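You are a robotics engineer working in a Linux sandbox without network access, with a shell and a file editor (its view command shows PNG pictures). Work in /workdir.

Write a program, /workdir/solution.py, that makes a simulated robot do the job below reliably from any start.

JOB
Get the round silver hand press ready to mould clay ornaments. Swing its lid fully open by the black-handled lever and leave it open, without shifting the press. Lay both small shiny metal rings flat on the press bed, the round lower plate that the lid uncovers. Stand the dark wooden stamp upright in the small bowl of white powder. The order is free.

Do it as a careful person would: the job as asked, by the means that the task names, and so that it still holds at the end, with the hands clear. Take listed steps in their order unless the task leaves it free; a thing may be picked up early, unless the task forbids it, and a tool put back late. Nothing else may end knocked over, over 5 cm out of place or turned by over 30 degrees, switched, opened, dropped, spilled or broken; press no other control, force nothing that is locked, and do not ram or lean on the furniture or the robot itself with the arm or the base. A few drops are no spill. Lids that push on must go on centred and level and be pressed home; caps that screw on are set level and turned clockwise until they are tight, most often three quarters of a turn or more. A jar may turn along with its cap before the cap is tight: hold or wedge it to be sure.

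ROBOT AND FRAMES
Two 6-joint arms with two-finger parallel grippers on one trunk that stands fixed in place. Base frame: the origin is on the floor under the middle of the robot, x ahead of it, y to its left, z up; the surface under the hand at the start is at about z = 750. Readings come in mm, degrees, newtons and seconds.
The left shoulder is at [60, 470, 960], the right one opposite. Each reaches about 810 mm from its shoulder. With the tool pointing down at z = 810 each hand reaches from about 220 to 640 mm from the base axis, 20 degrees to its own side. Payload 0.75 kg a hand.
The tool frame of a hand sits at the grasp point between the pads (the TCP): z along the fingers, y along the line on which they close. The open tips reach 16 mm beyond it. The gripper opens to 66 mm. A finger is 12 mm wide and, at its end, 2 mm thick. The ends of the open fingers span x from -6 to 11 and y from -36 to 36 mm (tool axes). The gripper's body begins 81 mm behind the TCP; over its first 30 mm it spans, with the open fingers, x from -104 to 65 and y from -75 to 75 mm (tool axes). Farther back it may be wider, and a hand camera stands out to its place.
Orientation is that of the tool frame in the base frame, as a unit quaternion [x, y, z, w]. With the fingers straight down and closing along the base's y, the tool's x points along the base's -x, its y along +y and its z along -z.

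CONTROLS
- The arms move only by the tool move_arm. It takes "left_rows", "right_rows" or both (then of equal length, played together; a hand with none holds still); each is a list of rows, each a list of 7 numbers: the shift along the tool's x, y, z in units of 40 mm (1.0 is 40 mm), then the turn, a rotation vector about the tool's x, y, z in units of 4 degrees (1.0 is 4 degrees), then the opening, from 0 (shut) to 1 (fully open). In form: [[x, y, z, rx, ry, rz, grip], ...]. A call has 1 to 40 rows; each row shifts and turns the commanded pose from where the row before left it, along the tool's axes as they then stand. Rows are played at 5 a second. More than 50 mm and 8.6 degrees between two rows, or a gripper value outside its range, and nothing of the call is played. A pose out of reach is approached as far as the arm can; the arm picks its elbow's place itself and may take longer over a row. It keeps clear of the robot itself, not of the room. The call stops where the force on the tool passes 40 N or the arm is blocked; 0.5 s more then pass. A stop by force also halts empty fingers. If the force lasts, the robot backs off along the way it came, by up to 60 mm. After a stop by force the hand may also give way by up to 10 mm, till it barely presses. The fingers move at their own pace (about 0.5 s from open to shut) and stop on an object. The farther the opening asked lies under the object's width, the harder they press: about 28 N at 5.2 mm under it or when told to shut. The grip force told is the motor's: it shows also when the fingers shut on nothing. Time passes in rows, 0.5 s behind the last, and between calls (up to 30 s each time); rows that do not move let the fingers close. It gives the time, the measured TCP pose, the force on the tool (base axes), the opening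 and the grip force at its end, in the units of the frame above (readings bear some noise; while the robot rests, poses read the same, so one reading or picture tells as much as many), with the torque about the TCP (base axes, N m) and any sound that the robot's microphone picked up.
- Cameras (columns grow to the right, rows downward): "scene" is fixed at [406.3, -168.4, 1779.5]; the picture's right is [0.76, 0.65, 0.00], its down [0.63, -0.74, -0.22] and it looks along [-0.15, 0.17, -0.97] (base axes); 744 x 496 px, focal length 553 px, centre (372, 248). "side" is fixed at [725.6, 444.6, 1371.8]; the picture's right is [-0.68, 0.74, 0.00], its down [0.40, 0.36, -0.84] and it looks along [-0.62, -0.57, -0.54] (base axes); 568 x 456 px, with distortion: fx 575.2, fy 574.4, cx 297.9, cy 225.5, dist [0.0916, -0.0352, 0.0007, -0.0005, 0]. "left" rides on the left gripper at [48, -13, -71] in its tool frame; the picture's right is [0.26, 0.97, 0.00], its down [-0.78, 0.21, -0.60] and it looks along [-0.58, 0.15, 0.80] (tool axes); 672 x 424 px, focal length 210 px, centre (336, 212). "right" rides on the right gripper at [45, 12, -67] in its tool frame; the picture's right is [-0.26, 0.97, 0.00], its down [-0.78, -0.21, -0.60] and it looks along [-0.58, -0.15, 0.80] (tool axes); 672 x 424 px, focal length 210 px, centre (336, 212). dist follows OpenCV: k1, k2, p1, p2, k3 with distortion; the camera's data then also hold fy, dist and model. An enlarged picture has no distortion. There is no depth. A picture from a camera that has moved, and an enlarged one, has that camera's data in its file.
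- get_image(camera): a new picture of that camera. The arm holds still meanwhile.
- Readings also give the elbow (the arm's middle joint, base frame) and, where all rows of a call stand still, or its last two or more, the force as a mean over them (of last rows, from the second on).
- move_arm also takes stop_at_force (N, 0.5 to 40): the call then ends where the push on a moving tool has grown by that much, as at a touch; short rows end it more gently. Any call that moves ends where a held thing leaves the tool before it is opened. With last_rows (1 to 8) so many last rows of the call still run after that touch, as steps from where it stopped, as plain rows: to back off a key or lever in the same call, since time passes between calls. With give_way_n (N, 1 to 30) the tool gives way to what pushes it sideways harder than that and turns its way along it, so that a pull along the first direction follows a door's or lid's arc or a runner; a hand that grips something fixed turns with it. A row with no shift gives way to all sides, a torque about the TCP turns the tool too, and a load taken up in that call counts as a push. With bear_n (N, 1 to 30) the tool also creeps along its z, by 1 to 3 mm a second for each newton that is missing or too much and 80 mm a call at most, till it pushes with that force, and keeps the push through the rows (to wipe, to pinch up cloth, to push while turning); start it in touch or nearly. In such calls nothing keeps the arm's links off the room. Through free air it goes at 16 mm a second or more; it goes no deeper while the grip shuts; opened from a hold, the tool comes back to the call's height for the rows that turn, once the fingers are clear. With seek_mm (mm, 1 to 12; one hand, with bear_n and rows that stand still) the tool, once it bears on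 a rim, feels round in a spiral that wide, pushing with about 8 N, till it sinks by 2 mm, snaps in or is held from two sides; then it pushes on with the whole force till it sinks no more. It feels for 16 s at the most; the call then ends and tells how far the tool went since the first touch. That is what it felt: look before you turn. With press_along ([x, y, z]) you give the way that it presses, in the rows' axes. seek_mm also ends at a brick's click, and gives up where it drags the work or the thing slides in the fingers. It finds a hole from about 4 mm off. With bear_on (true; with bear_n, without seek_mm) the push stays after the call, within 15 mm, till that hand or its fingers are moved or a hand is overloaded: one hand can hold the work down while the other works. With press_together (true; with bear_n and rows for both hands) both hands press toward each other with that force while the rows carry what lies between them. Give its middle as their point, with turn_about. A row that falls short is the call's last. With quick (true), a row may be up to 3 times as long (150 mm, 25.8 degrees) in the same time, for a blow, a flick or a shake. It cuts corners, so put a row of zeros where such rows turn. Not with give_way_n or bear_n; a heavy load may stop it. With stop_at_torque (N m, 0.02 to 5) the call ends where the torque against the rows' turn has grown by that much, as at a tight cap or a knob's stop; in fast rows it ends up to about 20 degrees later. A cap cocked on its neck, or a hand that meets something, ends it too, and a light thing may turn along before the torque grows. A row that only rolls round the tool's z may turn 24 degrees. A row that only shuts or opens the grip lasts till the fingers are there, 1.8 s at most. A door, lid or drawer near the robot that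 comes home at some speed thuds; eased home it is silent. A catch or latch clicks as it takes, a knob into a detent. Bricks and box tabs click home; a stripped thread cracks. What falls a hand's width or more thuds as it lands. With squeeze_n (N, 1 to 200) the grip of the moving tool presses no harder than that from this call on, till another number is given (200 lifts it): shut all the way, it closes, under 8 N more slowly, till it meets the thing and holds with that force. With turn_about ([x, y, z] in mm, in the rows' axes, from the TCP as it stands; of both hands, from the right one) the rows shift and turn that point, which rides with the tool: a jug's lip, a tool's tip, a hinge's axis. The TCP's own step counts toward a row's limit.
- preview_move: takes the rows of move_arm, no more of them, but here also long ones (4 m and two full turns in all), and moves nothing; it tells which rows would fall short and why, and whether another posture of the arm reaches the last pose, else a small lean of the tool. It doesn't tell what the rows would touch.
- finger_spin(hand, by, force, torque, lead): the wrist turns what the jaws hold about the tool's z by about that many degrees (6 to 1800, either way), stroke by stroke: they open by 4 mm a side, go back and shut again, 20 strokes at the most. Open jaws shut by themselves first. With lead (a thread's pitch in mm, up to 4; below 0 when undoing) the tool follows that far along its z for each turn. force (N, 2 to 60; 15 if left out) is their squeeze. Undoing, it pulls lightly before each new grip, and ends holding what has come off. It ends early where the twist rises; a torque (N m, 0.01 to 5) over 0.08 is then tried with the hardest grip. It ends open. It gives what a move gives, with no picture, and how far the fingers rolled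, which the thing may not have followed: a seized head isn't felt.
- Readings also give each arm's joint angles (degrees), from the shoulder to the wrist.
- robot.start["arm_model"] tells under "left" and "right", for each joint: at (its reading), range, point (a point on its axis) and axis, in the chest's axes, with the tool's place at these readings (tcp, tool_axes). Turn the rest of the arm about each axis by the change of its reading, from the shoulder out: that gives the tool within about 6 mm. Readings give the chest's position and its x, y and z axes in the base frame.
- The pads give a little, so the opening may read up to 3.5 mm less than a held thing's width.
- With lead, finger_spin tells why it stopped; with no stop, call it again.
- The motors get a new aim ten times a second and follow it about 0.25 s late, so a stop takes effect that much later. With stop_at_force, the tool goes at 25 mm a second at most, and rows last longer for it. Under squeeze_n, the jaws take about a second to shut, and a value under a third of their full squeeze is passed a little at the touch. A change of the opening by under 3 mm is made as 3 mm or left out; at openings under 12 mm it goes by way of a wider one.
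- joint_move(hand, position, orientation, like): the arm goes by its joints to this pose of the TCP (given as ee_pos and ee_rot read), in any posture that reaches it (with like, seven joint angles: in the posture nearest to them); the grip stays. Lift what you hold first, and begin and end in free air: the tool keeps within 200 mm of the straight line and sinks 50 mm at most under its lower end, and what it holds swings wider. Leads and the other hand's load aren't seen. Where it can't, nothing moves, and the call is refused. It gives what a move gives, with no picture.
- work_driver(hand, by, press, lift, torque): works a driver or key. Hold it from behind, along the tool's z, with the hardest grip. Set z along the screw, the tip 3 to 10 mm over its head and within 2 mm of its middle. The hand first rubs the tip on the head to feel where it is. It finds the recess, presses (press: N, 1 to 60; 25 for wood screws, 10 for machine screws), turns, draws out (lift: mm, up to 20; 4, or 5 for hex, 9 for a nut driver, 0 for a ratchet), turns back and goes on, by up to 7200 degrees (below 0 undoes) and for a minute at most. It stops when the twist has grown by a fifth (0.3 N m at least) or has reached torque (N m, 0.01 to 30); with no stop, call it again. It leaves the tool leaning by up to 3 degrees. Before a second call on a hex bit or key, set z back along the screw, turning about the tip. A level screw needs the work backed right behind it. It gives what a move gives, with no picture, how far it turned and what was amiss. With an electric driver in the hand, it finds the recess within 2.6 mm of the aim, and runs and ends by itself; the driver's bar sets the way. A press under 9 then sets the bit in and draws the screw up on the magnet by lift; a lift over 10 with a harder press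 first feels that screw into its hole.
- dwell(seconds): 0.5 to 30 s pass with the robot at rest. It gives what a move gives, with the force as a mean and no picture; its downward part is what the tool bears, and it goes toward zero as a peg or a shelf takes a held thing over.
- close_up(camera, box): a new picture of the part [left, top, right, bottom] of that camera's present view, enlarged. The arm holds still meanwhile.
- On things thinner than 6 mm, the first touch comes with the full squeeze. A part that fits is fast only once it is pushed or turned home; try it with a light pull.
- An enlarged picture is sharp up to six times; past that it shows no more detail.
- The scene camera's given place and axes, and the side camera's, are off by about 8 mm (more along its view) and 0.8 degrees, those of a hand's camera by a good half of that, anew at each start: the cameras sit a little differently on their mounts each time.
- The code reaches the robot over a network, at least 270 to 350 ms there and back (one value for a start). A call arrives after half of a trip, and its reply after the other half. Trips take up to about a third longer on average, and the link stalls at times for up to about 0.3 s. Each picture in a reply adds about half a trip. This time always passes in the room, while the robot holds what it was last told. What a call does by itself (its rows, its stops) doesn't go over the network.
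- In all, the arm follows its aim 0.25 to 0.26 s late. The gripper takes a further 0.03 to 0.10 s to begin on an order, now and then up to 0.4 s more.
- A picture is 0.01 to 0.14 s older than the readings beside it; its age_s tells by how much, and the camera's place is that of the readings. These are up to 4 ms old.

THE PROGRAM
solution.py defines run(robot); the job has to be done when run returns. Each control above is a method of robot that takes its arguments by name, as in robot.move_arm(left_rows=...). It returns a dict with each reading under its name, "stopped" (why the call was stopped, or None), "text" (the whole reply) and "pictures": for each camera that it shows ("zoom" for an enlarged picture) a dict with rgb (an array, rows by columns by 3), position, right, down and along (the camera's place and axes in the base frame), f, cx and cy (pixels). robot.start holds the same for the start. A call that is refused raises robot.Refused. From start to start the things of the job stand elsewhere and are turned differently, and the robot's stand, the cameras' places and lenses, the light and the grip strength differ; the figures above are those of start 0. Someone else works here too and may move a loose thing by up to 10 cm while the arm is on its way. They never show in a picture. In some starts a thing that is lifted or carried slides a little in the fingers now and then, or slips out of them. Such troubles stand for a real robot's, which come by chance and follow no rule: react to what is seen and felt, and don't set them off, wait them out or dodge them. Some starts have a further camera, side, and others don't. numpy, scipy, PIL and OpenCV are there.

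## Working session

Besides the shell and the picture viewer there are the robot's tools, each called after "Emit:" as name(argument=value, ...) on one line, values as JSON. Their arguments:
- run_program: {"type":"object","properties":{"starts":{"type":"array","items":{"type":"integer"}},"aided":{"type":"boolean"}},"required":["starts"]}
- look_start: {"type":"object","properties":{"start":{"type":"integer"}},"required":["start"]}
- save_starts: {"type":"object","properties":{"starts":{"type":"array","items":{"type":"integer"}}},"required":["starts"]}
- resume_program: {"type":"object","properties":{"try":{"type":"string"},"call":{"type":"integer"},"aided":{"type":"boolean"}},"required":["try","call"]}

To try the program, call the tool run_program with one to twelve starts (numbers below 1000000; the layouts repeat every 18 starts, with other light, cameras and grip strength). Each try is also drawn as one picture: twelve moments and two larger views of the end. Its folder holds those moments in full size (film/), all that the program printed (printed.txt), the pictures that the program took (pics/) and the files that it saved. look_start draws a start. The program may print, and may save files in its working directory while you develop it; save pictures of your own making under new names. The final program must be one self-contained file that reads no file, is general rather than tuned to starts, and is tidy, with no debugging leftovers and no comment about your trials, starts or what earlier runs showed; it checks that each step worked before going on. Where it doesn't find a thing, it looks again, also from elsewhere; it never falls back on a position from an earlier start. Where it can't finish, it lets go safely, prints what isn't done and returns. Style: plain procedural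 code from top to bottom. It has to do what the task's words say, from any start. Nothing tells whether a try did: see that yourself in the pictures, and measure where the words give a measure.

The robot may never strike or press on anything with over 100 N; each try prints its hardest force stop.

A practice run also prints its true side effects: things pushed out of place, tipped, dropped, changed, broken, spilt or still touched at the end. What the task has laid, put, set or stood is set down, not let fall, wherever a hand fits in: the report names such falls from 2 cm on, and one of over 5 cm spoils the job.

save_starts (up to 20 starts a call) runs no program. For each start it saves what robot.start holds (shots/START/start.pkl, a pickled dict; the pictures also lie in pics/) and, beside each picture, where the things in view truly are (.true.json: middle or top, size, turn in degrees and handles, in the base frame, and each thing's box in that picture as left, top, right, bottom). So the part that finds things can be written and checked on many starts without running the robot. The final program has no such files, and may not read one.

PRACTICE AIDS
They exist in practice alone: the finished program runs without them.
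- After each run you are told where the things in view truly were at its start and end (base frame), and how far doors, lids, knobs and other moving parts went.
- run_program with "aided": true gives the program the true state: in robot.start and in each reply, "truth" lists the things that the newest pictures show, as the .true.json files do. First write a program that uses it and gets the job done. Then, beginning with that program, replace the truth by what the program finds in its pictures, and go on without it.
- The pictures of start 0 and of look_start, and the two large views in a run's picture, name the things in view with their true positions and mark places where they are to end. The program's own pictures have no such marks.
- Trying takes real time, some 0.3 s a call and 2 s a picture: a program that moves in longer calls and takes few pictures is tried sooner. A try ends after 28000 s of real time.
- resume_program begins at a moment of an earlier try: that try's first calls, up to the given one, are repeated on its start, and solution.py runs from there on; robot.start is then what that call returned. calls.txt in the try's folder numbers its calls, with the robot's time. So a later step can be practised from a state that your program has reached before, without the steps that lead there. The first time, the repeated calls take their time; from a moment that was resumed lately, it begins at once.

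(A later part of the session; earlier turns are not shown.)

View /workdir/dev/ends_018.png

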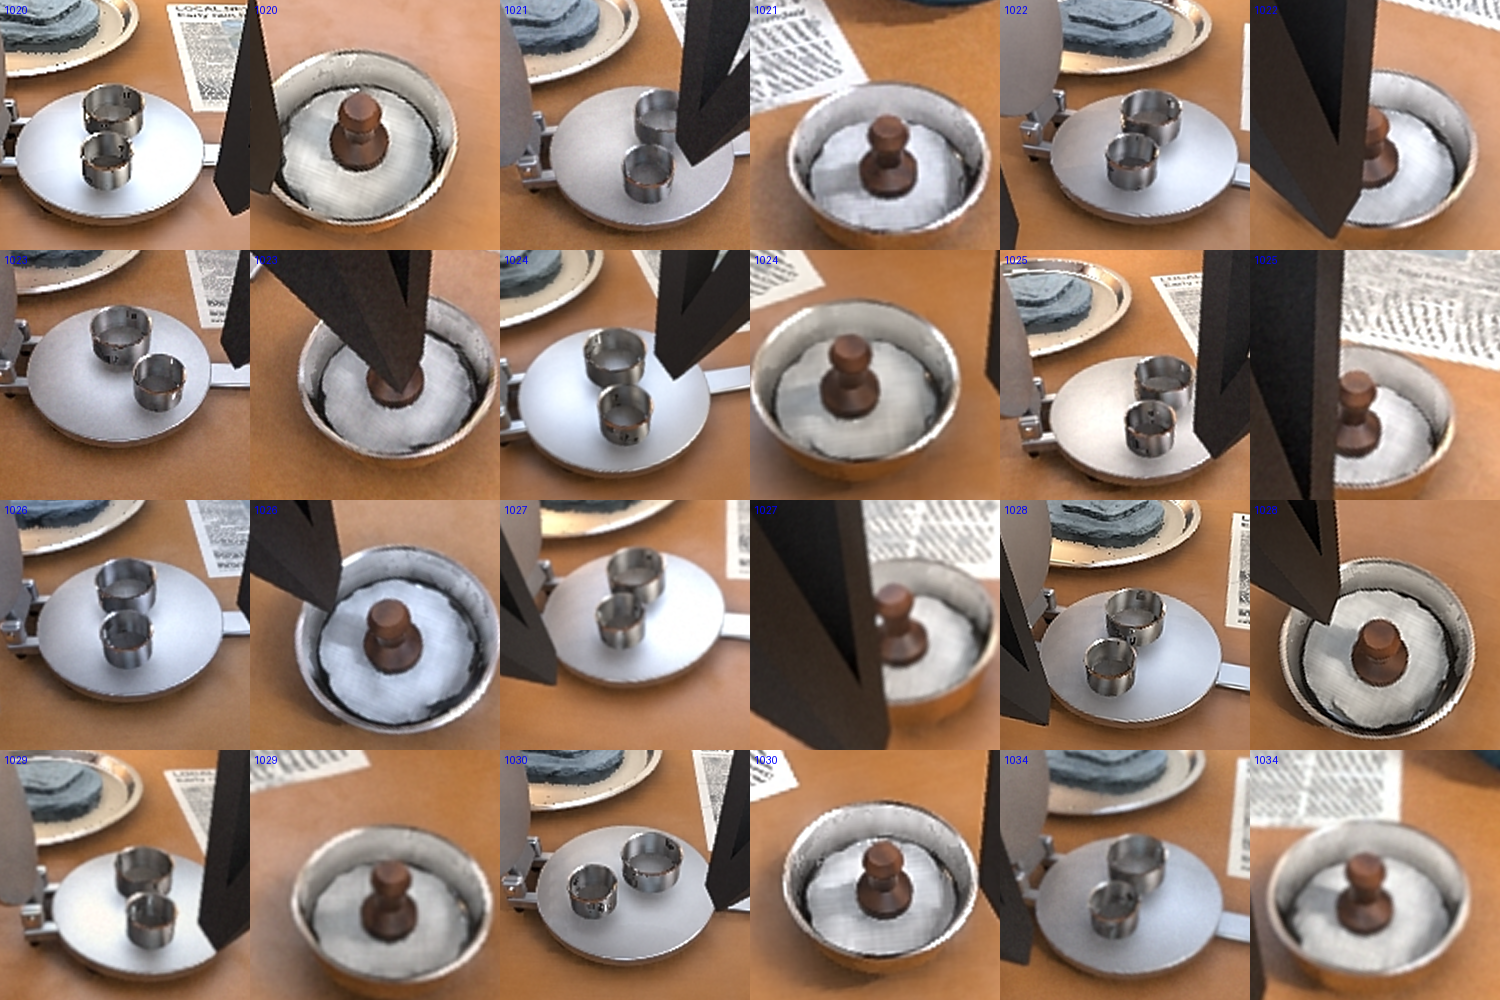

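View /workdir/runs/018_start1028/film.png

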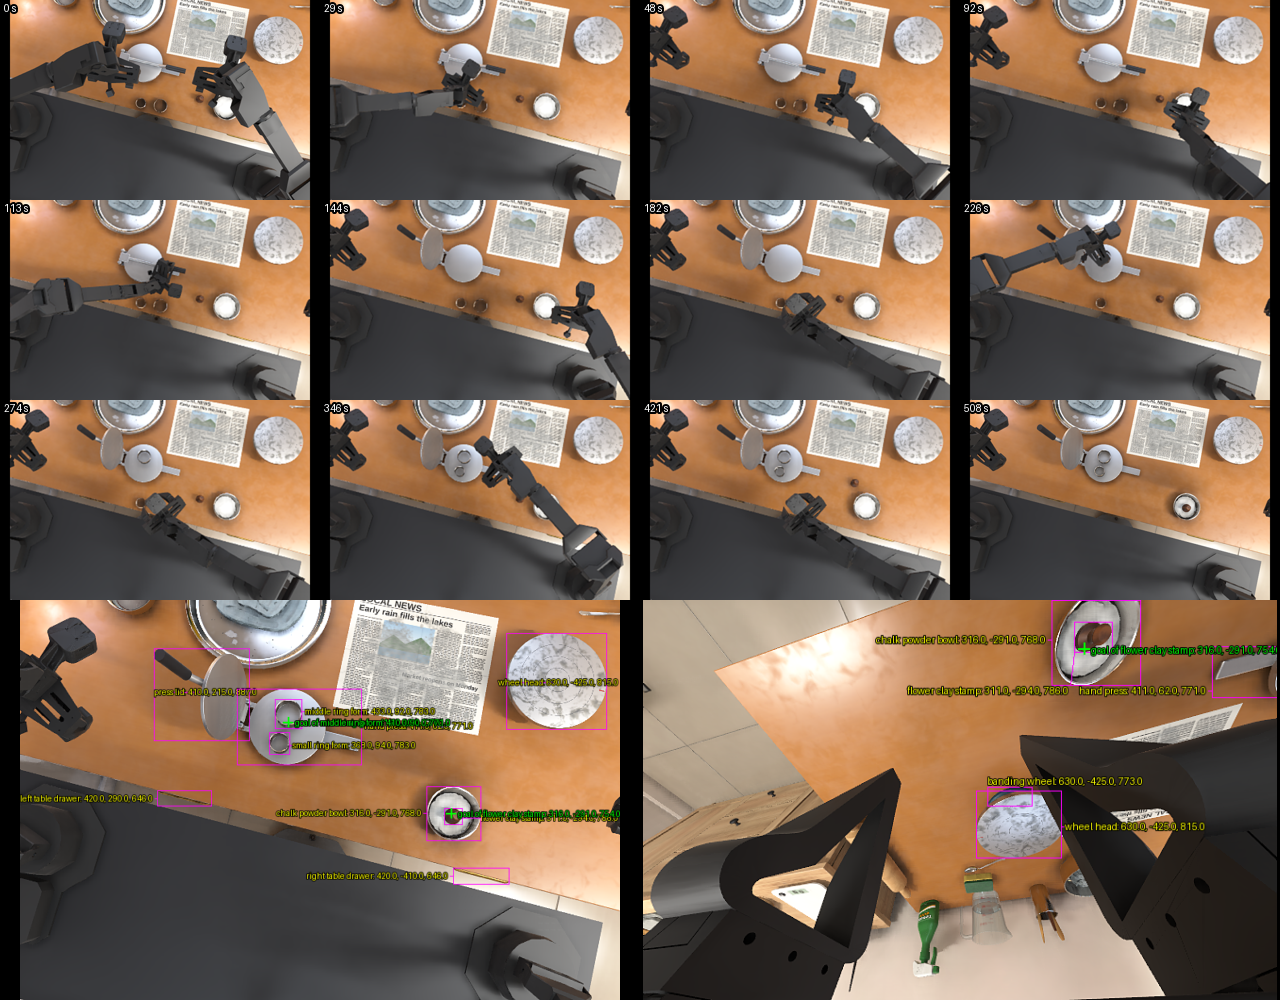

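Emit:
run_program(starts=[1031,1032,1033,1035,1036,1037,54005,54006,54007,54009,54010,54011])

```text
start 1031: the program ran to its end; ended at 429 s after 240 calls; force stops 0; side effects: none; picture: runs/019_start1031/film.png
truly, at the start (base frame, mm): press lid middle [410.0, -22.0, 786.0], turned to -0.0 degrees (shut 0.0, open 105.0); small ring form middle [236.0, 92.0, 762.0], turned -172.0 degrees; press bed top [410.0, -10.0, 771.0], turned 0.0 degrees; middle ring form middle [262.0, -83.0, 762.0], turned -156.0 degrees; flower clay stamp middle [265.0, -317.0, 773.0], turned -154.0 degrees; chalk bowl top [385.0, -392.0, 754.0], turned -88.0 degrees; string lights lead middle [378.0, 635.0, 1170.0]; string lights plug middle [300.0, 635.0, 1110.0], turned 0.0 degrees; socket switch middle [300.0, 633.0, 1022.0], turned to 8.0 degrees (shut -8.0, open 8.0); chalk powder bowl middle [385.0, -392.0, 768.0], turned -88.0 degrees; hand press middle [410.0, -38.0, 771.0], turned 0.0 degrees; small steel bowl middle [618.0, 398.0, 768.0], turned -90.0 degrees; tall vase middle [759.0, 538.0, 963.0], turned -90.0 degrees
truly, at the end (base frame, mm): press lid middle [409.0, 115.0, 887.0], turned to 105.0 degrees (shut 0.0, open 105.0); small ring form middle [378.0, 23.0, 783.0], turned 159.0 degrees; press bed top [411.0, -10.0, 771.0], turned 1.0 degrees; middle ring form middle [427.0, -30.0, 783.0], turned -169.0 degrees; flower clay stamp middle [378.0, -392.0, 786.0], turned -136.0 degrees; chalk bowl top [385.0, -392.0, 754.0], turned -88.0 degrees; string lights plug middle [300.0, 635.0, 1110.0], turned 0.0 degrees; socket switch middle [300.0, 633.0, 1022.0], turned to 8.0 degrees (shut -8.0, open 8.0); string lights lead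 middle [378.0, 635.0, 1170.0]; chalk powder bowl middle [385.0, -392.0, 768.0], turned -88.0 degrees; wheel head middle [630.0, -525.0, 815.0], turned to 0.0 degrees (shut 0.0, open 360.0); banding wheel middle [630.0, -525.0, 773.0], turned -90.0 degrees; small steel bowl middle [618.0, 398.0, 768.0], turned -90.0 degrees
truly, parts that move: press lid turns from 0 (shut) to 105 (open) degrees: -0 at the start, -0 to 105 on the way, 105 at the end; socket switch turns from -8 (shut) to 8 (open) degrees: 8 at the start, 8 to 8 on the way, 8 at the end; wheel head turns from 0 (shut) to 360 (open) degrees: 0 at the start, 0 to 0 on the way, 0 at the end; left table drawer slides from 0 (shut) to 320 (open) mm: 0 at the start, 0 to 0 on the way, 0 at the end; right table drawer slides from 0 (shut) to 320 (open) mm: 0 at the start, 0 to 0 on the way, 0 at the end
The press is ready.

start 1032: the program ran to its end; ended at 457 s after 254 calls; force stops 0; side effects: none; picture: runs/019_start1032/film.png
truly, at the start (base frame, mm): press lid middle [460.0, 28.0, 786.0], turned to -0.0 degrees (shut 0.0, open 105.0); small ring form middle [295.0, 38.0, 762.0], turned -106.0 degrees; press bed top [460.0, 40.0, 771.0], turned 0.0 degrees; middle ring form middle [331.0, -182.0, 762.0], turned -20.0 degrees; flower clay stamp middle [425.0, -249.0, 773.0], turned 94.0 degrees; chalk bowl top [385.0, -362.0, 754.0], turned -11.0 degrees; hand press middle [460.0, 12.0, 771.0], turned 0.0 degrees; chalk powder bowl middle [385.0, -362.0, 768.0], turned -11.0 degrees
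truly, at the end (base frame, mm): press lid middle [459.0, 164.0, 887.0], turned to 105.0 degrees (shut 0.0, open 105.0); small ring form middle [432.0, 64.0, 783.0], turned -92.0 degrees; press bed top [461.0, 39.0, 771.0], turned 1.0 degrees; middle ring form middle [477.0, 18.0, 783.0], turned 31.0 degrees; flower clay stamp middle [383.0, -364.0, 786.0], turned 82.0 degrees; chalk bowl top [385.0, -362.0, 754.0], turned -11.0 degrees; chalk powder bowl middle [385.0, -362.0, 768.0], turned -11.0 degrees; wheel head middle [680.0, -475.0, 815.0], turned to 0.0 degrees (shut 0.0, open 360.0)
truly, parts that move: press lid turns from 0 (shut) to 105 (open) degrees: -0 at the start, -0 to 105 on the way, 105 at the end; wheel head turns from 0 (shut) to 360 (open) degrees: 0 at the start, 0 to 0 on the way, 0 at the end; right table drawer slides from 0 (shut) to 320 (open) mm: 0 at the start, 0 to 0 on the way, 0 at the end; left table drawer slides from 0 (shut) to 320 (open) mm: 0 at the start, 0 to 0 on the way, 0 at the end; socket switch turns from -8 (shut) to 8 (open) degrees: 8 at the start, 8 to 8 on the way, 8 at the end
The press is ready.

start 1033: the program ran to its end; ended at 418 s after 226 calls; force stops 0; side effects: none; picture: runs/019_start1033/film.png
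truly, at the start (base frame, mm): press lid middle [410.0, -22.0, 786.0], turned to -0.0 degrees (shut 0.0, open 105.0); small ring form middle [286.0, -70.0, 762.0], turned -172.0 degrees; press bed top [410.0, -10.0, 771.0], turned 0.0 degrees; middle ring form middle [241.0, -163.0, 762.0], turned 128.0 degrees; flower clay stamp middle [332.0, -210.0, 773.0], turned -81.0 degrees; chalk bowl top [379.0, -338.0, 754.0], turned 52.0 degrees; string lights lead middle [378.0, 635.0, 1170.0]; socket switch middle [300.0, 633.0, 1022.0], turned to 8.0 degrees (shut -8.0, open 8.0); yellow flower bunch middle [759.0, 521.0, 1105.0], turned -90.0 degrees; chalk powder bowl middle [379.0, -338.0, 768.0], turned 52.0 degrees; small steel bowl middle [618.0, 398.0, 768.0], turned -90.0 degrees; tall vase middle [759.0, 538.0, 963.0], turned -90.0 degrees
truly, at the end (base frame, mm): press lid middle [410.0, 115.0, 887.0], turned to 105.0 degrees (shut 0.0, open 105.0); small ring form middle [366.0, -13.0, 783.0], turned 134.0 degrees; press bed top [410.0, -10.0, 771.0], turned 0.0 degrees; middle ring form middle [431.0, -13.0, 783.0], turned 39.0 degrees; flower clay stamp middle [374.0, -338.0, 786.0], turned -102.0 degrees; chalk bowl top [379.0, -338.0, 754.0], turned 52.0 degrees; chalk powder bowl middle [379.0, -338.0, 768.0], turned 52.0 degrees; wheel head middle [630.0, -525.0, 815.0], turned to 0.0 degrees (shut 0.0, open 360.0); banding wheel middle [630.0, -525.0, 773.0], turned -90.0 degrees; small steel bowl middle [618.0, 398.0, 768.0], turned -90.0 degrees
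truly, parts that move: press lid turns from 0 (shut) to 105 (open) degrees: -0 at the start, -0 to 105 on the way, 105 at the end; socket switch turns from -8 (shut) to 8 (open) degrees: 8 at the start, 8 to 8 on the way, 8 at the end; wheel head turns from 0 (shut) to 360 (open) degrees: 0 at the start, 0 to 0 on the way, 0 at the end; left table drawer slides from 0 (shut) to 320 (open) mm: 0 at the start, 0 to 0 on the way, 0 at the end
The press is ready.

start 1035: the program ran to its end; ended at 422 s after 228 calls; force stops 0; side effects: none; picture: runs/019_start1035/film.png
truly, at the start (base frame, mm): press lid middle [410.0, -22.0, 786.0], turned to -0.0 degrees (shut 0.0, open 105.0); small ring form middle [275.0, -82.0, 762.0], turned -3.0 degrees; press bed top [410.0, -10.0, 771.0], turned 0.0 degrees; middle ring form middle [236.0, -178.0, 762.0], turned -153.0 degrees; flower clay stamp middle [321.0, -226.0, 773.0], turned -112.0 degrees; chalk bowl top [301.0, -371.0, 754.0], turned 54.0 degrees; string lights lead middle [378.0, 635.0, 1170.0]; socket switch middle [300.0, 633.0, 1022.0], turned to 8.0 degrees (shut -8.0, open 8.0); yellow flower bunch middle [759.0, 521.0, 1105.0], turned -90.0 degrees; chalk powder bowl middle [301.0, -371.0, 768.0], turned 54.0 degrees; small steel bowl middle [618.0, 398.0, 768.0], turned -90.0 degrees; tall vase middle [759.0, 538.0, 963.0], turned -90.0 degrees; hand press middle [410.0, -38.0, 771.0], turned 0.0 degrees
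truly, at the end (base frame, mm): press lid middle [409.0, 115.0, 887.0], turned to 105.0 degrees (shut 0.0, open 105.0); small ring form middle [373.0, -11.0, 783.0], turned -58.0 degrees; press bed top [411.0, -10.0, 771.0], turned 1.0 degrees; middle ring form middle [436.0, -13.0, 783.0], turned 119.0 degrees; flower clay stamp middle [299.0, -368.0, 786.0], turned -156.0 degrees; chalk bowl top [301.0, -371.0, 754.0], turned 54.0 degrees; chalk powder bowl middle [301.0, -371.0, 768.0], turned 54.0 degrees; wheel head middle [630.0, -525.0, 815.0], turned to 0.0 degrees (shut 0.0, open 360.0); banding wheel middle [630.0, -525.0, 773.0], turned -90.0 degrees; small steel bowl middle [618.0, 398.0, 768.0], turned -90.0 degrees
truly, parts that move: press lid turns from 0 (shut) to 105 (open) degrees: -0 at the start, -0 to 105 on the way, 105 at the end; socket switch turns from -8 (shut) to 8 (open) degrees: 8 at the start, 8 to 8 on the way, 8 at the end; wheel head turns from 0 (shut) to 360 (open) degrees: 0 at the start, 0 to 0 on the way, 0 at the end; left table drawer slides from 0 (shut) to 320 (open) mm: 0 at the start, 0 to 0 on the way, 0 at the end; right table drawer slides from 0 (shut) to 320 (open) mm: 0 at the start, 0 to 0 on the way, 0 at the end
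The press is ready.

start 1036: the program ran to its end; ended at 462 s after 234 calls; force stops 0; side effects: none; picture: runs/019_start1036/film.png
truly, at the start (base frame, mm): press lid middle [460.0, 78.0, 786.0], turned to -0.0 degrees (shut 0.0, open 105.0); small ring form middle [281.0, 44.0, 762.0], turned -138.0 degrees; press bed top [460.0, 90.0, 771.0], turned 0.0 degrees; middle ring form middle [309.0, -145.0, 762.0], turned -86.0 degrees; flower clay stamp middle [280.0, -55.0, 773.0], turned 152.0 degrees; chalk bowl top [435.0, -333.0, 754.0], turned -43.0 degrees; hand press middle [460.0, 62.0, 771.0], turned 0.0 degrees
truly, at the end (base frame, mm): press lid middle [459.0, 215.0, 887.0], turned to 105.0 degrees (shut 0.0, open 105.0); small ring form middle [424.0, 89.0, 783.0], turned -121.0 degrees; press bed top [461.0, 90.0, 771.0], turned 1.0 degrees; middle ring form middle [486.0, 59.0, 783.0], turned -67.0 degrees; flower clay stamp middle [434.0, -330.0, 786.0], turned 110.0 degrees; chalk bowl top [435.0, -333.0, 754.0], turned -43.0 degrees; chalk powder bowl middle [435.0, -333.0, 768.0], turned -43.0 degrees; wheel head middle [680.0, -425.0, 815.0], turned to 0.0 degrees (shut 0.0, open 360.0); hand press middle [461.0, 62.0, 771.0], turned 1.0 degrees
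truly, parts that move: press lid turns from 0 (shut) to 105 (open) degrees: -0 at the start, -0 to 105 on the way, 105 at the end; wheel head turns from 0 (shut) to 360 (open) degrees: 0 at the start, 0 to 0 on the way, 0 at the end; right table drawer slides from 0 (shut) to 320 (open) mm: 0 at the start, 0 to 0 on the way, 0 at the end; left table drawer slides from 0 (shut) to 320 (open) mm: 0 at the start, 0 to 0 on the way, 0 at the end; socket switch turns from -8 (shut) to 8 (open) degrees: 8 at the start, 8 to 8 on the way, 8 at the end
The press is ready.

start 1037: the program ran to its end; ended at 424 s after 230 calls; force stops 0; side effects: none; picture: runs/019_start1037/film.png
truly, at the start (base frame, mm): press lid middle [410.0, 28.0, 786.0], turned to -0.0 degrees (shut 0.0, open 105.0); small ring form middle [232.0, 10.0, 762.0], turned 80.0 degrees; press bed top [410.0, 40.0, 771.0], turned 0.0 degrees; middle ring form middle [275.0, -93.0, 762.0], turned -159.0 degrees; flower clay stamp middle [324.0, -233.0, 773.0], turned 133.0 degrees; chalk bowl top [381.0, -344.0, 754.0], turned 29.0 degrees; hand press middle [410.0, 12.0, 771.0], turned 0.0 degrees; chalk powder bowl middle [381.0, -344.0, 768.0], turned 29.0 degrees
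truly, at the end (base frame, mm): press lid middle [410.0, 165.0, 887.0], turned to 105.0 degrees (shut 0.0, open 105.0); small ring form middle [368.0, 40.0, 783.0], turned -62.0 degrees; press bed top [411.0, 40.0, 771.0], turned 0.0 degrees; middle ring form middle [426.0, 20.0, 783.0], turned 155.0 degrees; flower clay stamp middle [378.0, -341.0, 786.0], turned 114.0 degrees; chalk bowl top [381.0, -344.0, 754.0], turned 29.0 degrees; chalk powder bowl middle [381.0, -344.0, 768.0], turned 29.0 degrees; wheel head middle [630.0, -475.0, 815.0], turned to 0.0 degrees (shut 0.0, open 360.0); banding wheel middle [630.0, -475.0, 773.0], turned -90.0 degrees; small steel bowl middle [618.0, 448.0, 768.0], turned -90.0 degrees
truly, parts that move: press lid turns from 0 (shut) to 105 (open) degrees: -0 at the start, -0 to 105 on the way, 105 at the end; wheel head turns from 0 (shut) to 360 (open) degrees: 0 at the start, 0 to 0 on the way, 0 at the end; left table drawer slides from 0 (shut) to 320 (open) mm: 0 at the start, 0 to 0 on the way, 0 at the end; socket switch turns from -8 (shut) to 8 (open) degrees: 8 at the start, 8 to 8 on the way, 8 at the end
The press is ready.

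start 54005: the program ran to its end; ended at 456 s after 240 calls; force stops 0; side effects: none; picture: runs/019_start54005/film.png
truly, at the start (base frame, mm): press lid middle [410.0, -22.0, 786.0], turned to -0.0 degrees (shut 0.0, open 105.0); small ring form middle [236.0, 92.0, 762.0], turned -172.0 degrees; press bed top [410.0, -10.0, 771.0], turned 0.0 degrees; middle ring form middle [262.0, -83.0, 762.0], turned -156.0 degrees; flower clay stamp middle [265.0, -317.0, 773.0], turned -154.0 degrees; chalk bowl top [385.0, -392.0, 754.0], turned -88.0 degrees; string lights lead middle [378.0, 635.0, 1170.0]; socket switch middle [300.0, 633.0, 1022.0], turned to 8.0 degrees (shut -8.0, open 8.0); yellow flower bunch middle [759.0, 521.0, 1105.0], turned -90.0 degrees; chalk powder bowl middle [385.0, -392.0, 768.0], turned -88.0 degrees; small steel bowl middle [618.0, 398.0, 768.0], turned -90.0 degrees; tall vase middle [759.0, 538.0, 963.0], turned -90.0 degrees; hand press middle [410.0, -38.0, 771.0], turned 0.0 degrees
truly, at the end (base frame, mm): press lid middle [409.0, 115.0, 887.0], turned to 105.0 degrees (shut 0.0, open 105.0); small ring form middle [382.0, 24.0, 783.0], turned 159.0 degrees; press bed top [411.0, -10.0, 771.0], turned 1.0 degrees; middle ring form middle [427.0, -30.0, 783.0], turned -169.0 degrees; flower clay stamp middle [381.0, -390.0, 786.0], turned -136.0 degrees; chalk bowl top [385.0, -392.0, 754.0], turned -88.0 degrees; chalk powder bowl middle [385.0, -392.0, 768.0], turned -88.0 degrees; wheel head middle [630.0, -525.0, 815.0], turned to 0.0 degrees (shut 0.0, open 360.0); banding wheel middle [630.0, -525.0, 773.0], turned -90.0 degrees; small steel bowl middle [618.0, 398.0, 768.0], turned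 -90.0 degrees
truly, parts that move: press lid turns from 0 (shut) to 105 (open) degrees: -0 at the start, -0 to 105 on the way, 105 at the end; socket switch turns from -8 (shut) to 8 (open) degrees: 8 at the start, 8 to 8 on the way, 8 at the end; wheel head turns from 0 (shut) to 360 (open) degrees: 0 at the start, 0 to 0 on the way, 0 at the end; left table drawer slides from 0 (shut) to 320 (open) mm: 0 at the start, 0 to 0 on the way, 0 at the end; right table drawer slides from 0 (shut) to 320 (open) mm: 0 at the start, 0 to 0 on the way, 0 at the end
The press is ready.

start 54006: the program ran to its end; ended at 441 s after 238 calls; force stops 0; side effects: none; picture: runs/019_start54006/film.png
truly, at the start (base frame, mm): press lid middle [460.0, 28.0, 786.0], turned to -0.0 degrees (shut 0.0, open 105.0); small ring form middle [295.0, 38.0, 762.0], turned -106.0 degrees; press bed top [460.0, 40.0, 771.0], turned 0.0 degrees; middle ring form middle [331.0, -182.0, 762.0], turned -20.0 degrees; flower clay stamp middle [425.0, -249.0, 773.0], turned 94.0 degrees; chalk bowl top [385.0, -362.0, 754.0], turned -11.0 degrees; hand press middle [460.0, 12.0, 771.0], turned 0.0 degrees; chalk powder bowl middle [385.0, -362.0, 768.0], turned -11.0 degrees
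truly, at the end (base frame, mm): press lid middle [459.0, 165.0, 887.0], turned to 105.0 degrees (shut 0.0, open 105.0); small ring form middle [432.0, 63.0, 783.0], turned -92.0 degrees; press bed top [461.0, 40.0, 771.0], turned 1.0 degrees; middle ring form middle [476.0, 19.0, 783.0], turned 22.0 degrees; flower clay stamp middle [383.0, -360.0, 786.0], turned 81.0 degrees; chalk bowl top [385.0, -362.0, 754.0], turned -11.0 degrees; string lights plug middle [350.0, 685.0, 1110.0], turned 0.0 degrees; socket switch middle [350.0, 683.0, 1022.0], turned to 8.0 degrees (shut -8.0, open 8.0); chalk powder bowl middle [385.0, -362.0, 768.0], turned -11.0 degrees; string lights lead middle [428.0, 685.0, 1170.0]; wheel head middle [680.0, -475.0, 815.0], turned to 0.0 degrees (shut 0.0, open 360.0)
truly, parts that move: press lid turns from 0 (shut) to 105 (open) degrees: -0 at the start, -0 to 105 on the way, 105 at the end; wheel head turns from 0 (shut) to 360 (open) degrees: 0 at the start, 0 to 0 on the way, 0 at the end; right table drawer slides from 0 (shut) to 320 (open) mm: 0 at the start, 0 to 0 on the way, 0 at the end; left table drawer slides from 0 (shut) to 320 (open) mm: 0 at the start, 0 to 0 on the way, 0 at the end; socket switch turns from -8 (shut) to 8 (open) degrees: 8 at the start, 8 to 8 on the way, 8 at the end
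The press is ready.

start 54007: the program ran to its end; ended at 452 s after 240 calls; force stops 0; side effects: none; picture: runs/019_start54007/film.png
truly, at the start (base frame, mm): press lid middle [410.0, -22.0, 786.0], turned to -0.0 degrees (shut 0.0, open 105.0); small ring form middle [286.0, -70.0, 762.0], turned -172.0 degrees; press bed top [410.0, -10.0, 771.0], turned 0.0 degrees; middle ring form middle [241.0, -163.0, 762.0], turned 128.0 degrees; flower clay stamp middle [332.0, -210.0, 773.0], turned -81.0 degrees; chalk bowl top [379.0, -338.0, 754.0], turned 52.0 degrees; string lights lead middle [378.0, 635.0, 1170.0]; socket switch middle [300.0, 633.0, 1022.0], turned to 8.0 degrees (shut -8.0, open 8.0); chalk powder bowl middle [379.0, -338.0, 768.0], turned 52.0 degrees; hand press middle [410.0, -38.0, 771.0], turned 0.0 degrees; small steel bowl middle [618.0, 398.0, 768.0], turned -90.0 degrees; tall vase middle [759.0, 538.0, 963.0], turned -90.0 degrees
truly, at the end (base frame, mm): press lid middle [410.0, 115.0, 887.0], turned to 105.0 degrees (shut 0.0, open 105.0); small ring form middle [370.0, -15.0, 783.0], turned 133.0 degrees; press bed top [411.0, -10.0, 771.0], turned 0.0 degrees; middle ring form middle [433.0, -13.0, 783.0], turned 38.0 degrees; flower clay stamp middle [376.0, -337.0, 786.0], turned -101.0 degrees; chalk bowl top [379.0, -338.0, 754.0], turned 53.0 degrees; socket switch middle [300.0, 633.0, 1022.0], turned to 8.0 degrees (shut -8.0, open 8.0); string lights lead middle [378.0, 635.0, 1170.0]; chalk powder bowl middle [379.0, -338.0, 768.0], turned 53.0 degrees; wheel head middle [630.0, -525.0, 815.0], turned to 0.0 degrees (shut 0.0, open 360.0); banding wheel middle [630.0, -525.0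, 773.0], turned -90.0 degrees; small steel bowl middle [618.0, 398.0, 768.0], turned -90.0 degrees
truly, parts that move: press lid turns from 0 (shut) to 105 (open) degrees: -0 at the start, -0 to 105 on the way, 105 at the end; socket switch turns from -8 (shut) to 8 (open) degrees: 8 at the start, 8 to 8 on the way, 8 at the end; wheel head turns from 0 (shut) to 360 (open) degrees: 0 at the start, 0 to 0 on the way, 0 at the end; left table drawer slides from 0 (shut) to 320 (open) mm: 0 at the start, 0 to 0 on the way, 0 at the end
The press is ready.

start 54009: the program ran to its end; ended at 433 s after 234 calls; force stops 0; side effects: none; picture: runs/019_start54009/film.png
truly, at the start (base frame, mm): press lid middle [410.0, -22.0, 786.0], turned to -0.0 degrees (shut 0.0, open 105.0); small ring form middle [275.0, -82.0, 762.0], turned -3.0 degrees; press bed top [410.0, -10.0, 771.0], turned 0.0 degrees; middle ring form middle [236.0, -178.0, 762.0], turned -153.0 degrees; flower clay stamp middle [321.0, -226.0, 773.0], turned -112.0 degrees; chalk bowl top [301.0, -371.0, 754.0], turned 54.0 degrees; string lights lead middle [378.0, 635.0, 1170.0]; socket switch middle [300.0, 633.0, 1022.0], turned to 8.0 degrees (shut -8.0, open 8.0); chalk powder bowl middle [301.0, -371.0, 768.0], turned 54.0 degrees; hand press middle [410.0, -38.0, 771.0], turned 0.0 degrees; small steel bowl middle [618.0, 398.0, 768.0], turned -90.0 degrees; tall vase middle [759.0, 538.0, 963.0], turned -90.0 degrees
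truly, at the end (base frame, mm): press lid middle [409.0, 115.0, 887.0], turned to 105.0 degrees (shut 0.0, open 105.0); small ring form middle [375.0, -13.0, 783.0], turned -33.0 degrees; press bed top [411.0, -10.0, 771.0], turned 1.0 degrees; middle ring form middle [436.0, -13.0, 783.0], turned 119.0 degrees; flower clay stamp middle [298.0, -367.0, 786.0], turned -156.0 degrees; chalk bowl top [301.0, -371.0, 754.0], turned 54.0 degrees; chalk powder bowl middle [301.0, -371.0, 768.0], turned 54.0 degrees; wheel head middle [630.0, -525.0, 815.0], turned to 0.0 degrees (shut 0.0, open 360.0); right table drawer middle [420.0, -510.0, 646.0], slid to 0.0 (shut 0.0, open 320.0); banding wheel middle [630.0, -525.0, 773.0], turned -90.0 degrees; small steel bowl middle [618.0, 398.0, 768.0], turned -90.0 degrees
truly, parts that move: press lid turns from 0 (shut) to 105 (open) degrees: -0 at the start, -0 to 105 on the way, 105 at the end; socket switch turns from -8 (shut) to 8 (open) degrees: 8 at the start, 8 to 8 on the way, 8 at the end; wheel head turns from 0 (shut) to 360 (open) degrees: 0 at the start, 0 to 0 on the way, 0 at the end; right table drawer slides from 0 (shut) to 320 (open) mm: 0 at the start, 0 to 0 on the way, 0 at the end; left table drawer slides from 0 (shut) to 320 (open) mm: 0 at the start, 0 to 0 on the way, 0 at the end
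The press is ready.

start 54010: the program ran to its end; ended at 506 s after 275 calls; force stops 0; side effects: none; picture: runs/019_start54010/film.png
truly, at the start (base frame, mm): press lid middle [460.0, 78.0, 786.0], turned to -0.0 degrees (shut 0.0, open 105.0); small ring form middle [281.0, 44.0, 762.0], turned -138.0 degrees; press bed top [460.0, 90.0, 771.0], turned 0.0 degrees; middle ring form middle [309.0, -145.0, 762.0], turned -86.0 degrees; flower clay stamp middle [280.0, -55.0, 773.0], turned 152.0 degrees; chalk bowl top [435.0, -333.0, 754.0], turned -43.0 degrees; hand press middle [460.0, 62.0, 771.0], turned 0.0 degrees
truly, at the end (base frame, mm): press lid middle [459.0, 214.0, 887.0], turned to 105.0 degrees (shut 0.0, open 105.0); small ring form middle [427.0, 89.0, 783.0], turned -121.0 degrees; press bed top [461.0, 89.0, 771.0], turned 1.0 degrees; middle ring form middle [485.0, 64.0, 783.0], turned -62.0 degrees; flower clay stamp middle [431.0, -331.0, 786.0], turned 131.0 degrees; chalk bowl top [435.0, -333.0, 754.0], turned -43.0 degrees; chalk powder bowl middle [435.0, -333.0, 768.0], turned -43.0 degrees; wheel head middle [680.0, -425.0, 815.0], turned to 0.0 degrees (shut 0.0, open 360.0); hand press middle [461.0, 61.0, 771.0], turned 1.0 degrees
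truly, parts that move: press lid turns from 0 (shut) to 105 (open) degrees: -0 at the start, -0 to 105 on the way, 105 at the end; wheel head turns from 0 (shut) to 360 (open) degrees: 0 at the start, 0 to 0 on the way, 0 at the end; right table drawer slides from 0 (shut) to 320 (open) mm: 0 at the start, 0 to 0 on the way, 0 at the end; left table drawer slides from 0 (shut) to 320 (open) mm: 0 at the start, 0 to 0 on the way, 0 at the end; socket switch turns from -8 (shut) to 8 (open) degrees: 8 at the start, 8 to 8 on the way, 8 at the end
stamp: the stamp is no longer where it was
The press is ready.

start 54011: the program ran to its end; ended at 488 s after 267 calls; force stops 0; side effects: none; picture: runs/019_start54011/film.png
truly, at the start (base frame, mm): press lid middle [410.0, 28.0, 786.0], turned to -0.0 degrees (shut 0.0, open 105.0); small ring form middle [232.0, 10.0, 762.0], turned 80.0 degrees; press bed top [410.0, 40.0, 771.0], turned 0.0 degrees; middle ring form middle [275.0, -93.0, 762.0], turned -159.0 degrees; flower clay stamp middle [324.0, -233.0, 773.0], turned 133.0 degrees; chalk bowl top [381.0, -344.0, 754.0], turned 29.0 degrees; hand press middle [410.0, 12.0, 771.0], turned 0.0 degrees; chalk powder bowl middle [381.0, -344.0, 768.0], turned 29.0 degrees
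truly, at the end (base frame, mm): press lid middle [409.0, 165.0, 887.0], turned to 105.0 degrees (shut 0.0, open 105.0); small ring form middle [369.0, 39.0, 783.0], turned -62.0 degrees; press bed top [411.0, 40.0, 771.0], turned 0.0 degrees; middle ring form middle [429.0, 18.0, 783.0], turned 154.0 degrees; flower clay stamp middle [378.0, -341.0, 786.0], turned 161.0 degrees; chalk bowl top [381.0, -344.0, 754.0], turned 29.0 degrees; string lights plug middle [300.0, 685.0, 1110.0], turned 0.0 degrees; socket switch middle [300.0, 683.0, 1022.0], turned to 8.0 degrees (shut -8.0, open 8.0); string lights lead middle [378.0, 685.0, 1170.0]; chalk powder bowl middle [381.0, -344.0, 768.0], turned 29.0 degrees; wheel head middle [630.0, -475.0, 815.0], turned to 0.0 degrees (shut 0.0, open 360.0); banding wheel middle [630.0, -475.0, 773.0], turned -90.0 degrees; small steel bowl middle [618.0, 448.0, 768.0], turned -90.0 degrees
truly, parts that move: press lid turns from 0 (shut) to 105 (open) degrees: -0 at the start, -0 to 105 on the way, 105 at the end; wheel head turns from 0 (shut) to 360 (open) degrees: 0 at the start, 0 to 0 on the way, 0 at the end; right table drawer slides from 0 (shut) to 320 (open) mm: 0 at the start, 0 to 0 on the way, 0 at the end; socket switch turns from -8 (shut) to 8 (open) degrees: 8 at the start, 8 to 8 on the way, 8 at the end; left table drawer slides from 0 (shut) to 320 (open) mm: 0 at the start, 0 to 0 on the way, 0 at the end
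stamp: the stamp is no longer where it was
The press is ready.
```

View /workdir/dev/ends_019.png

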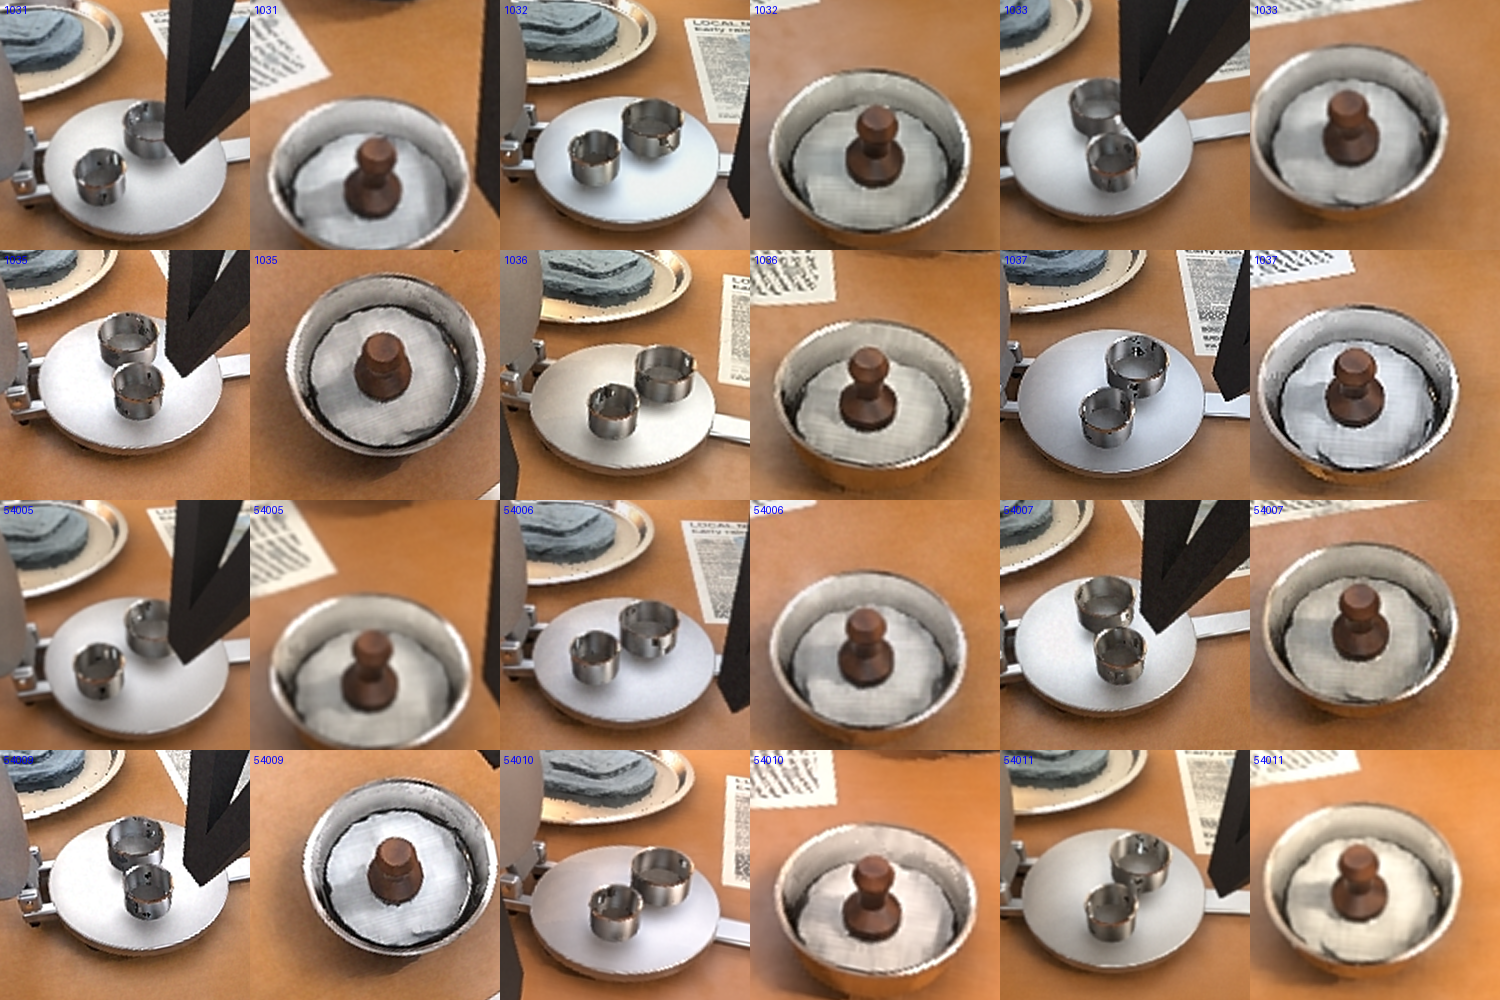

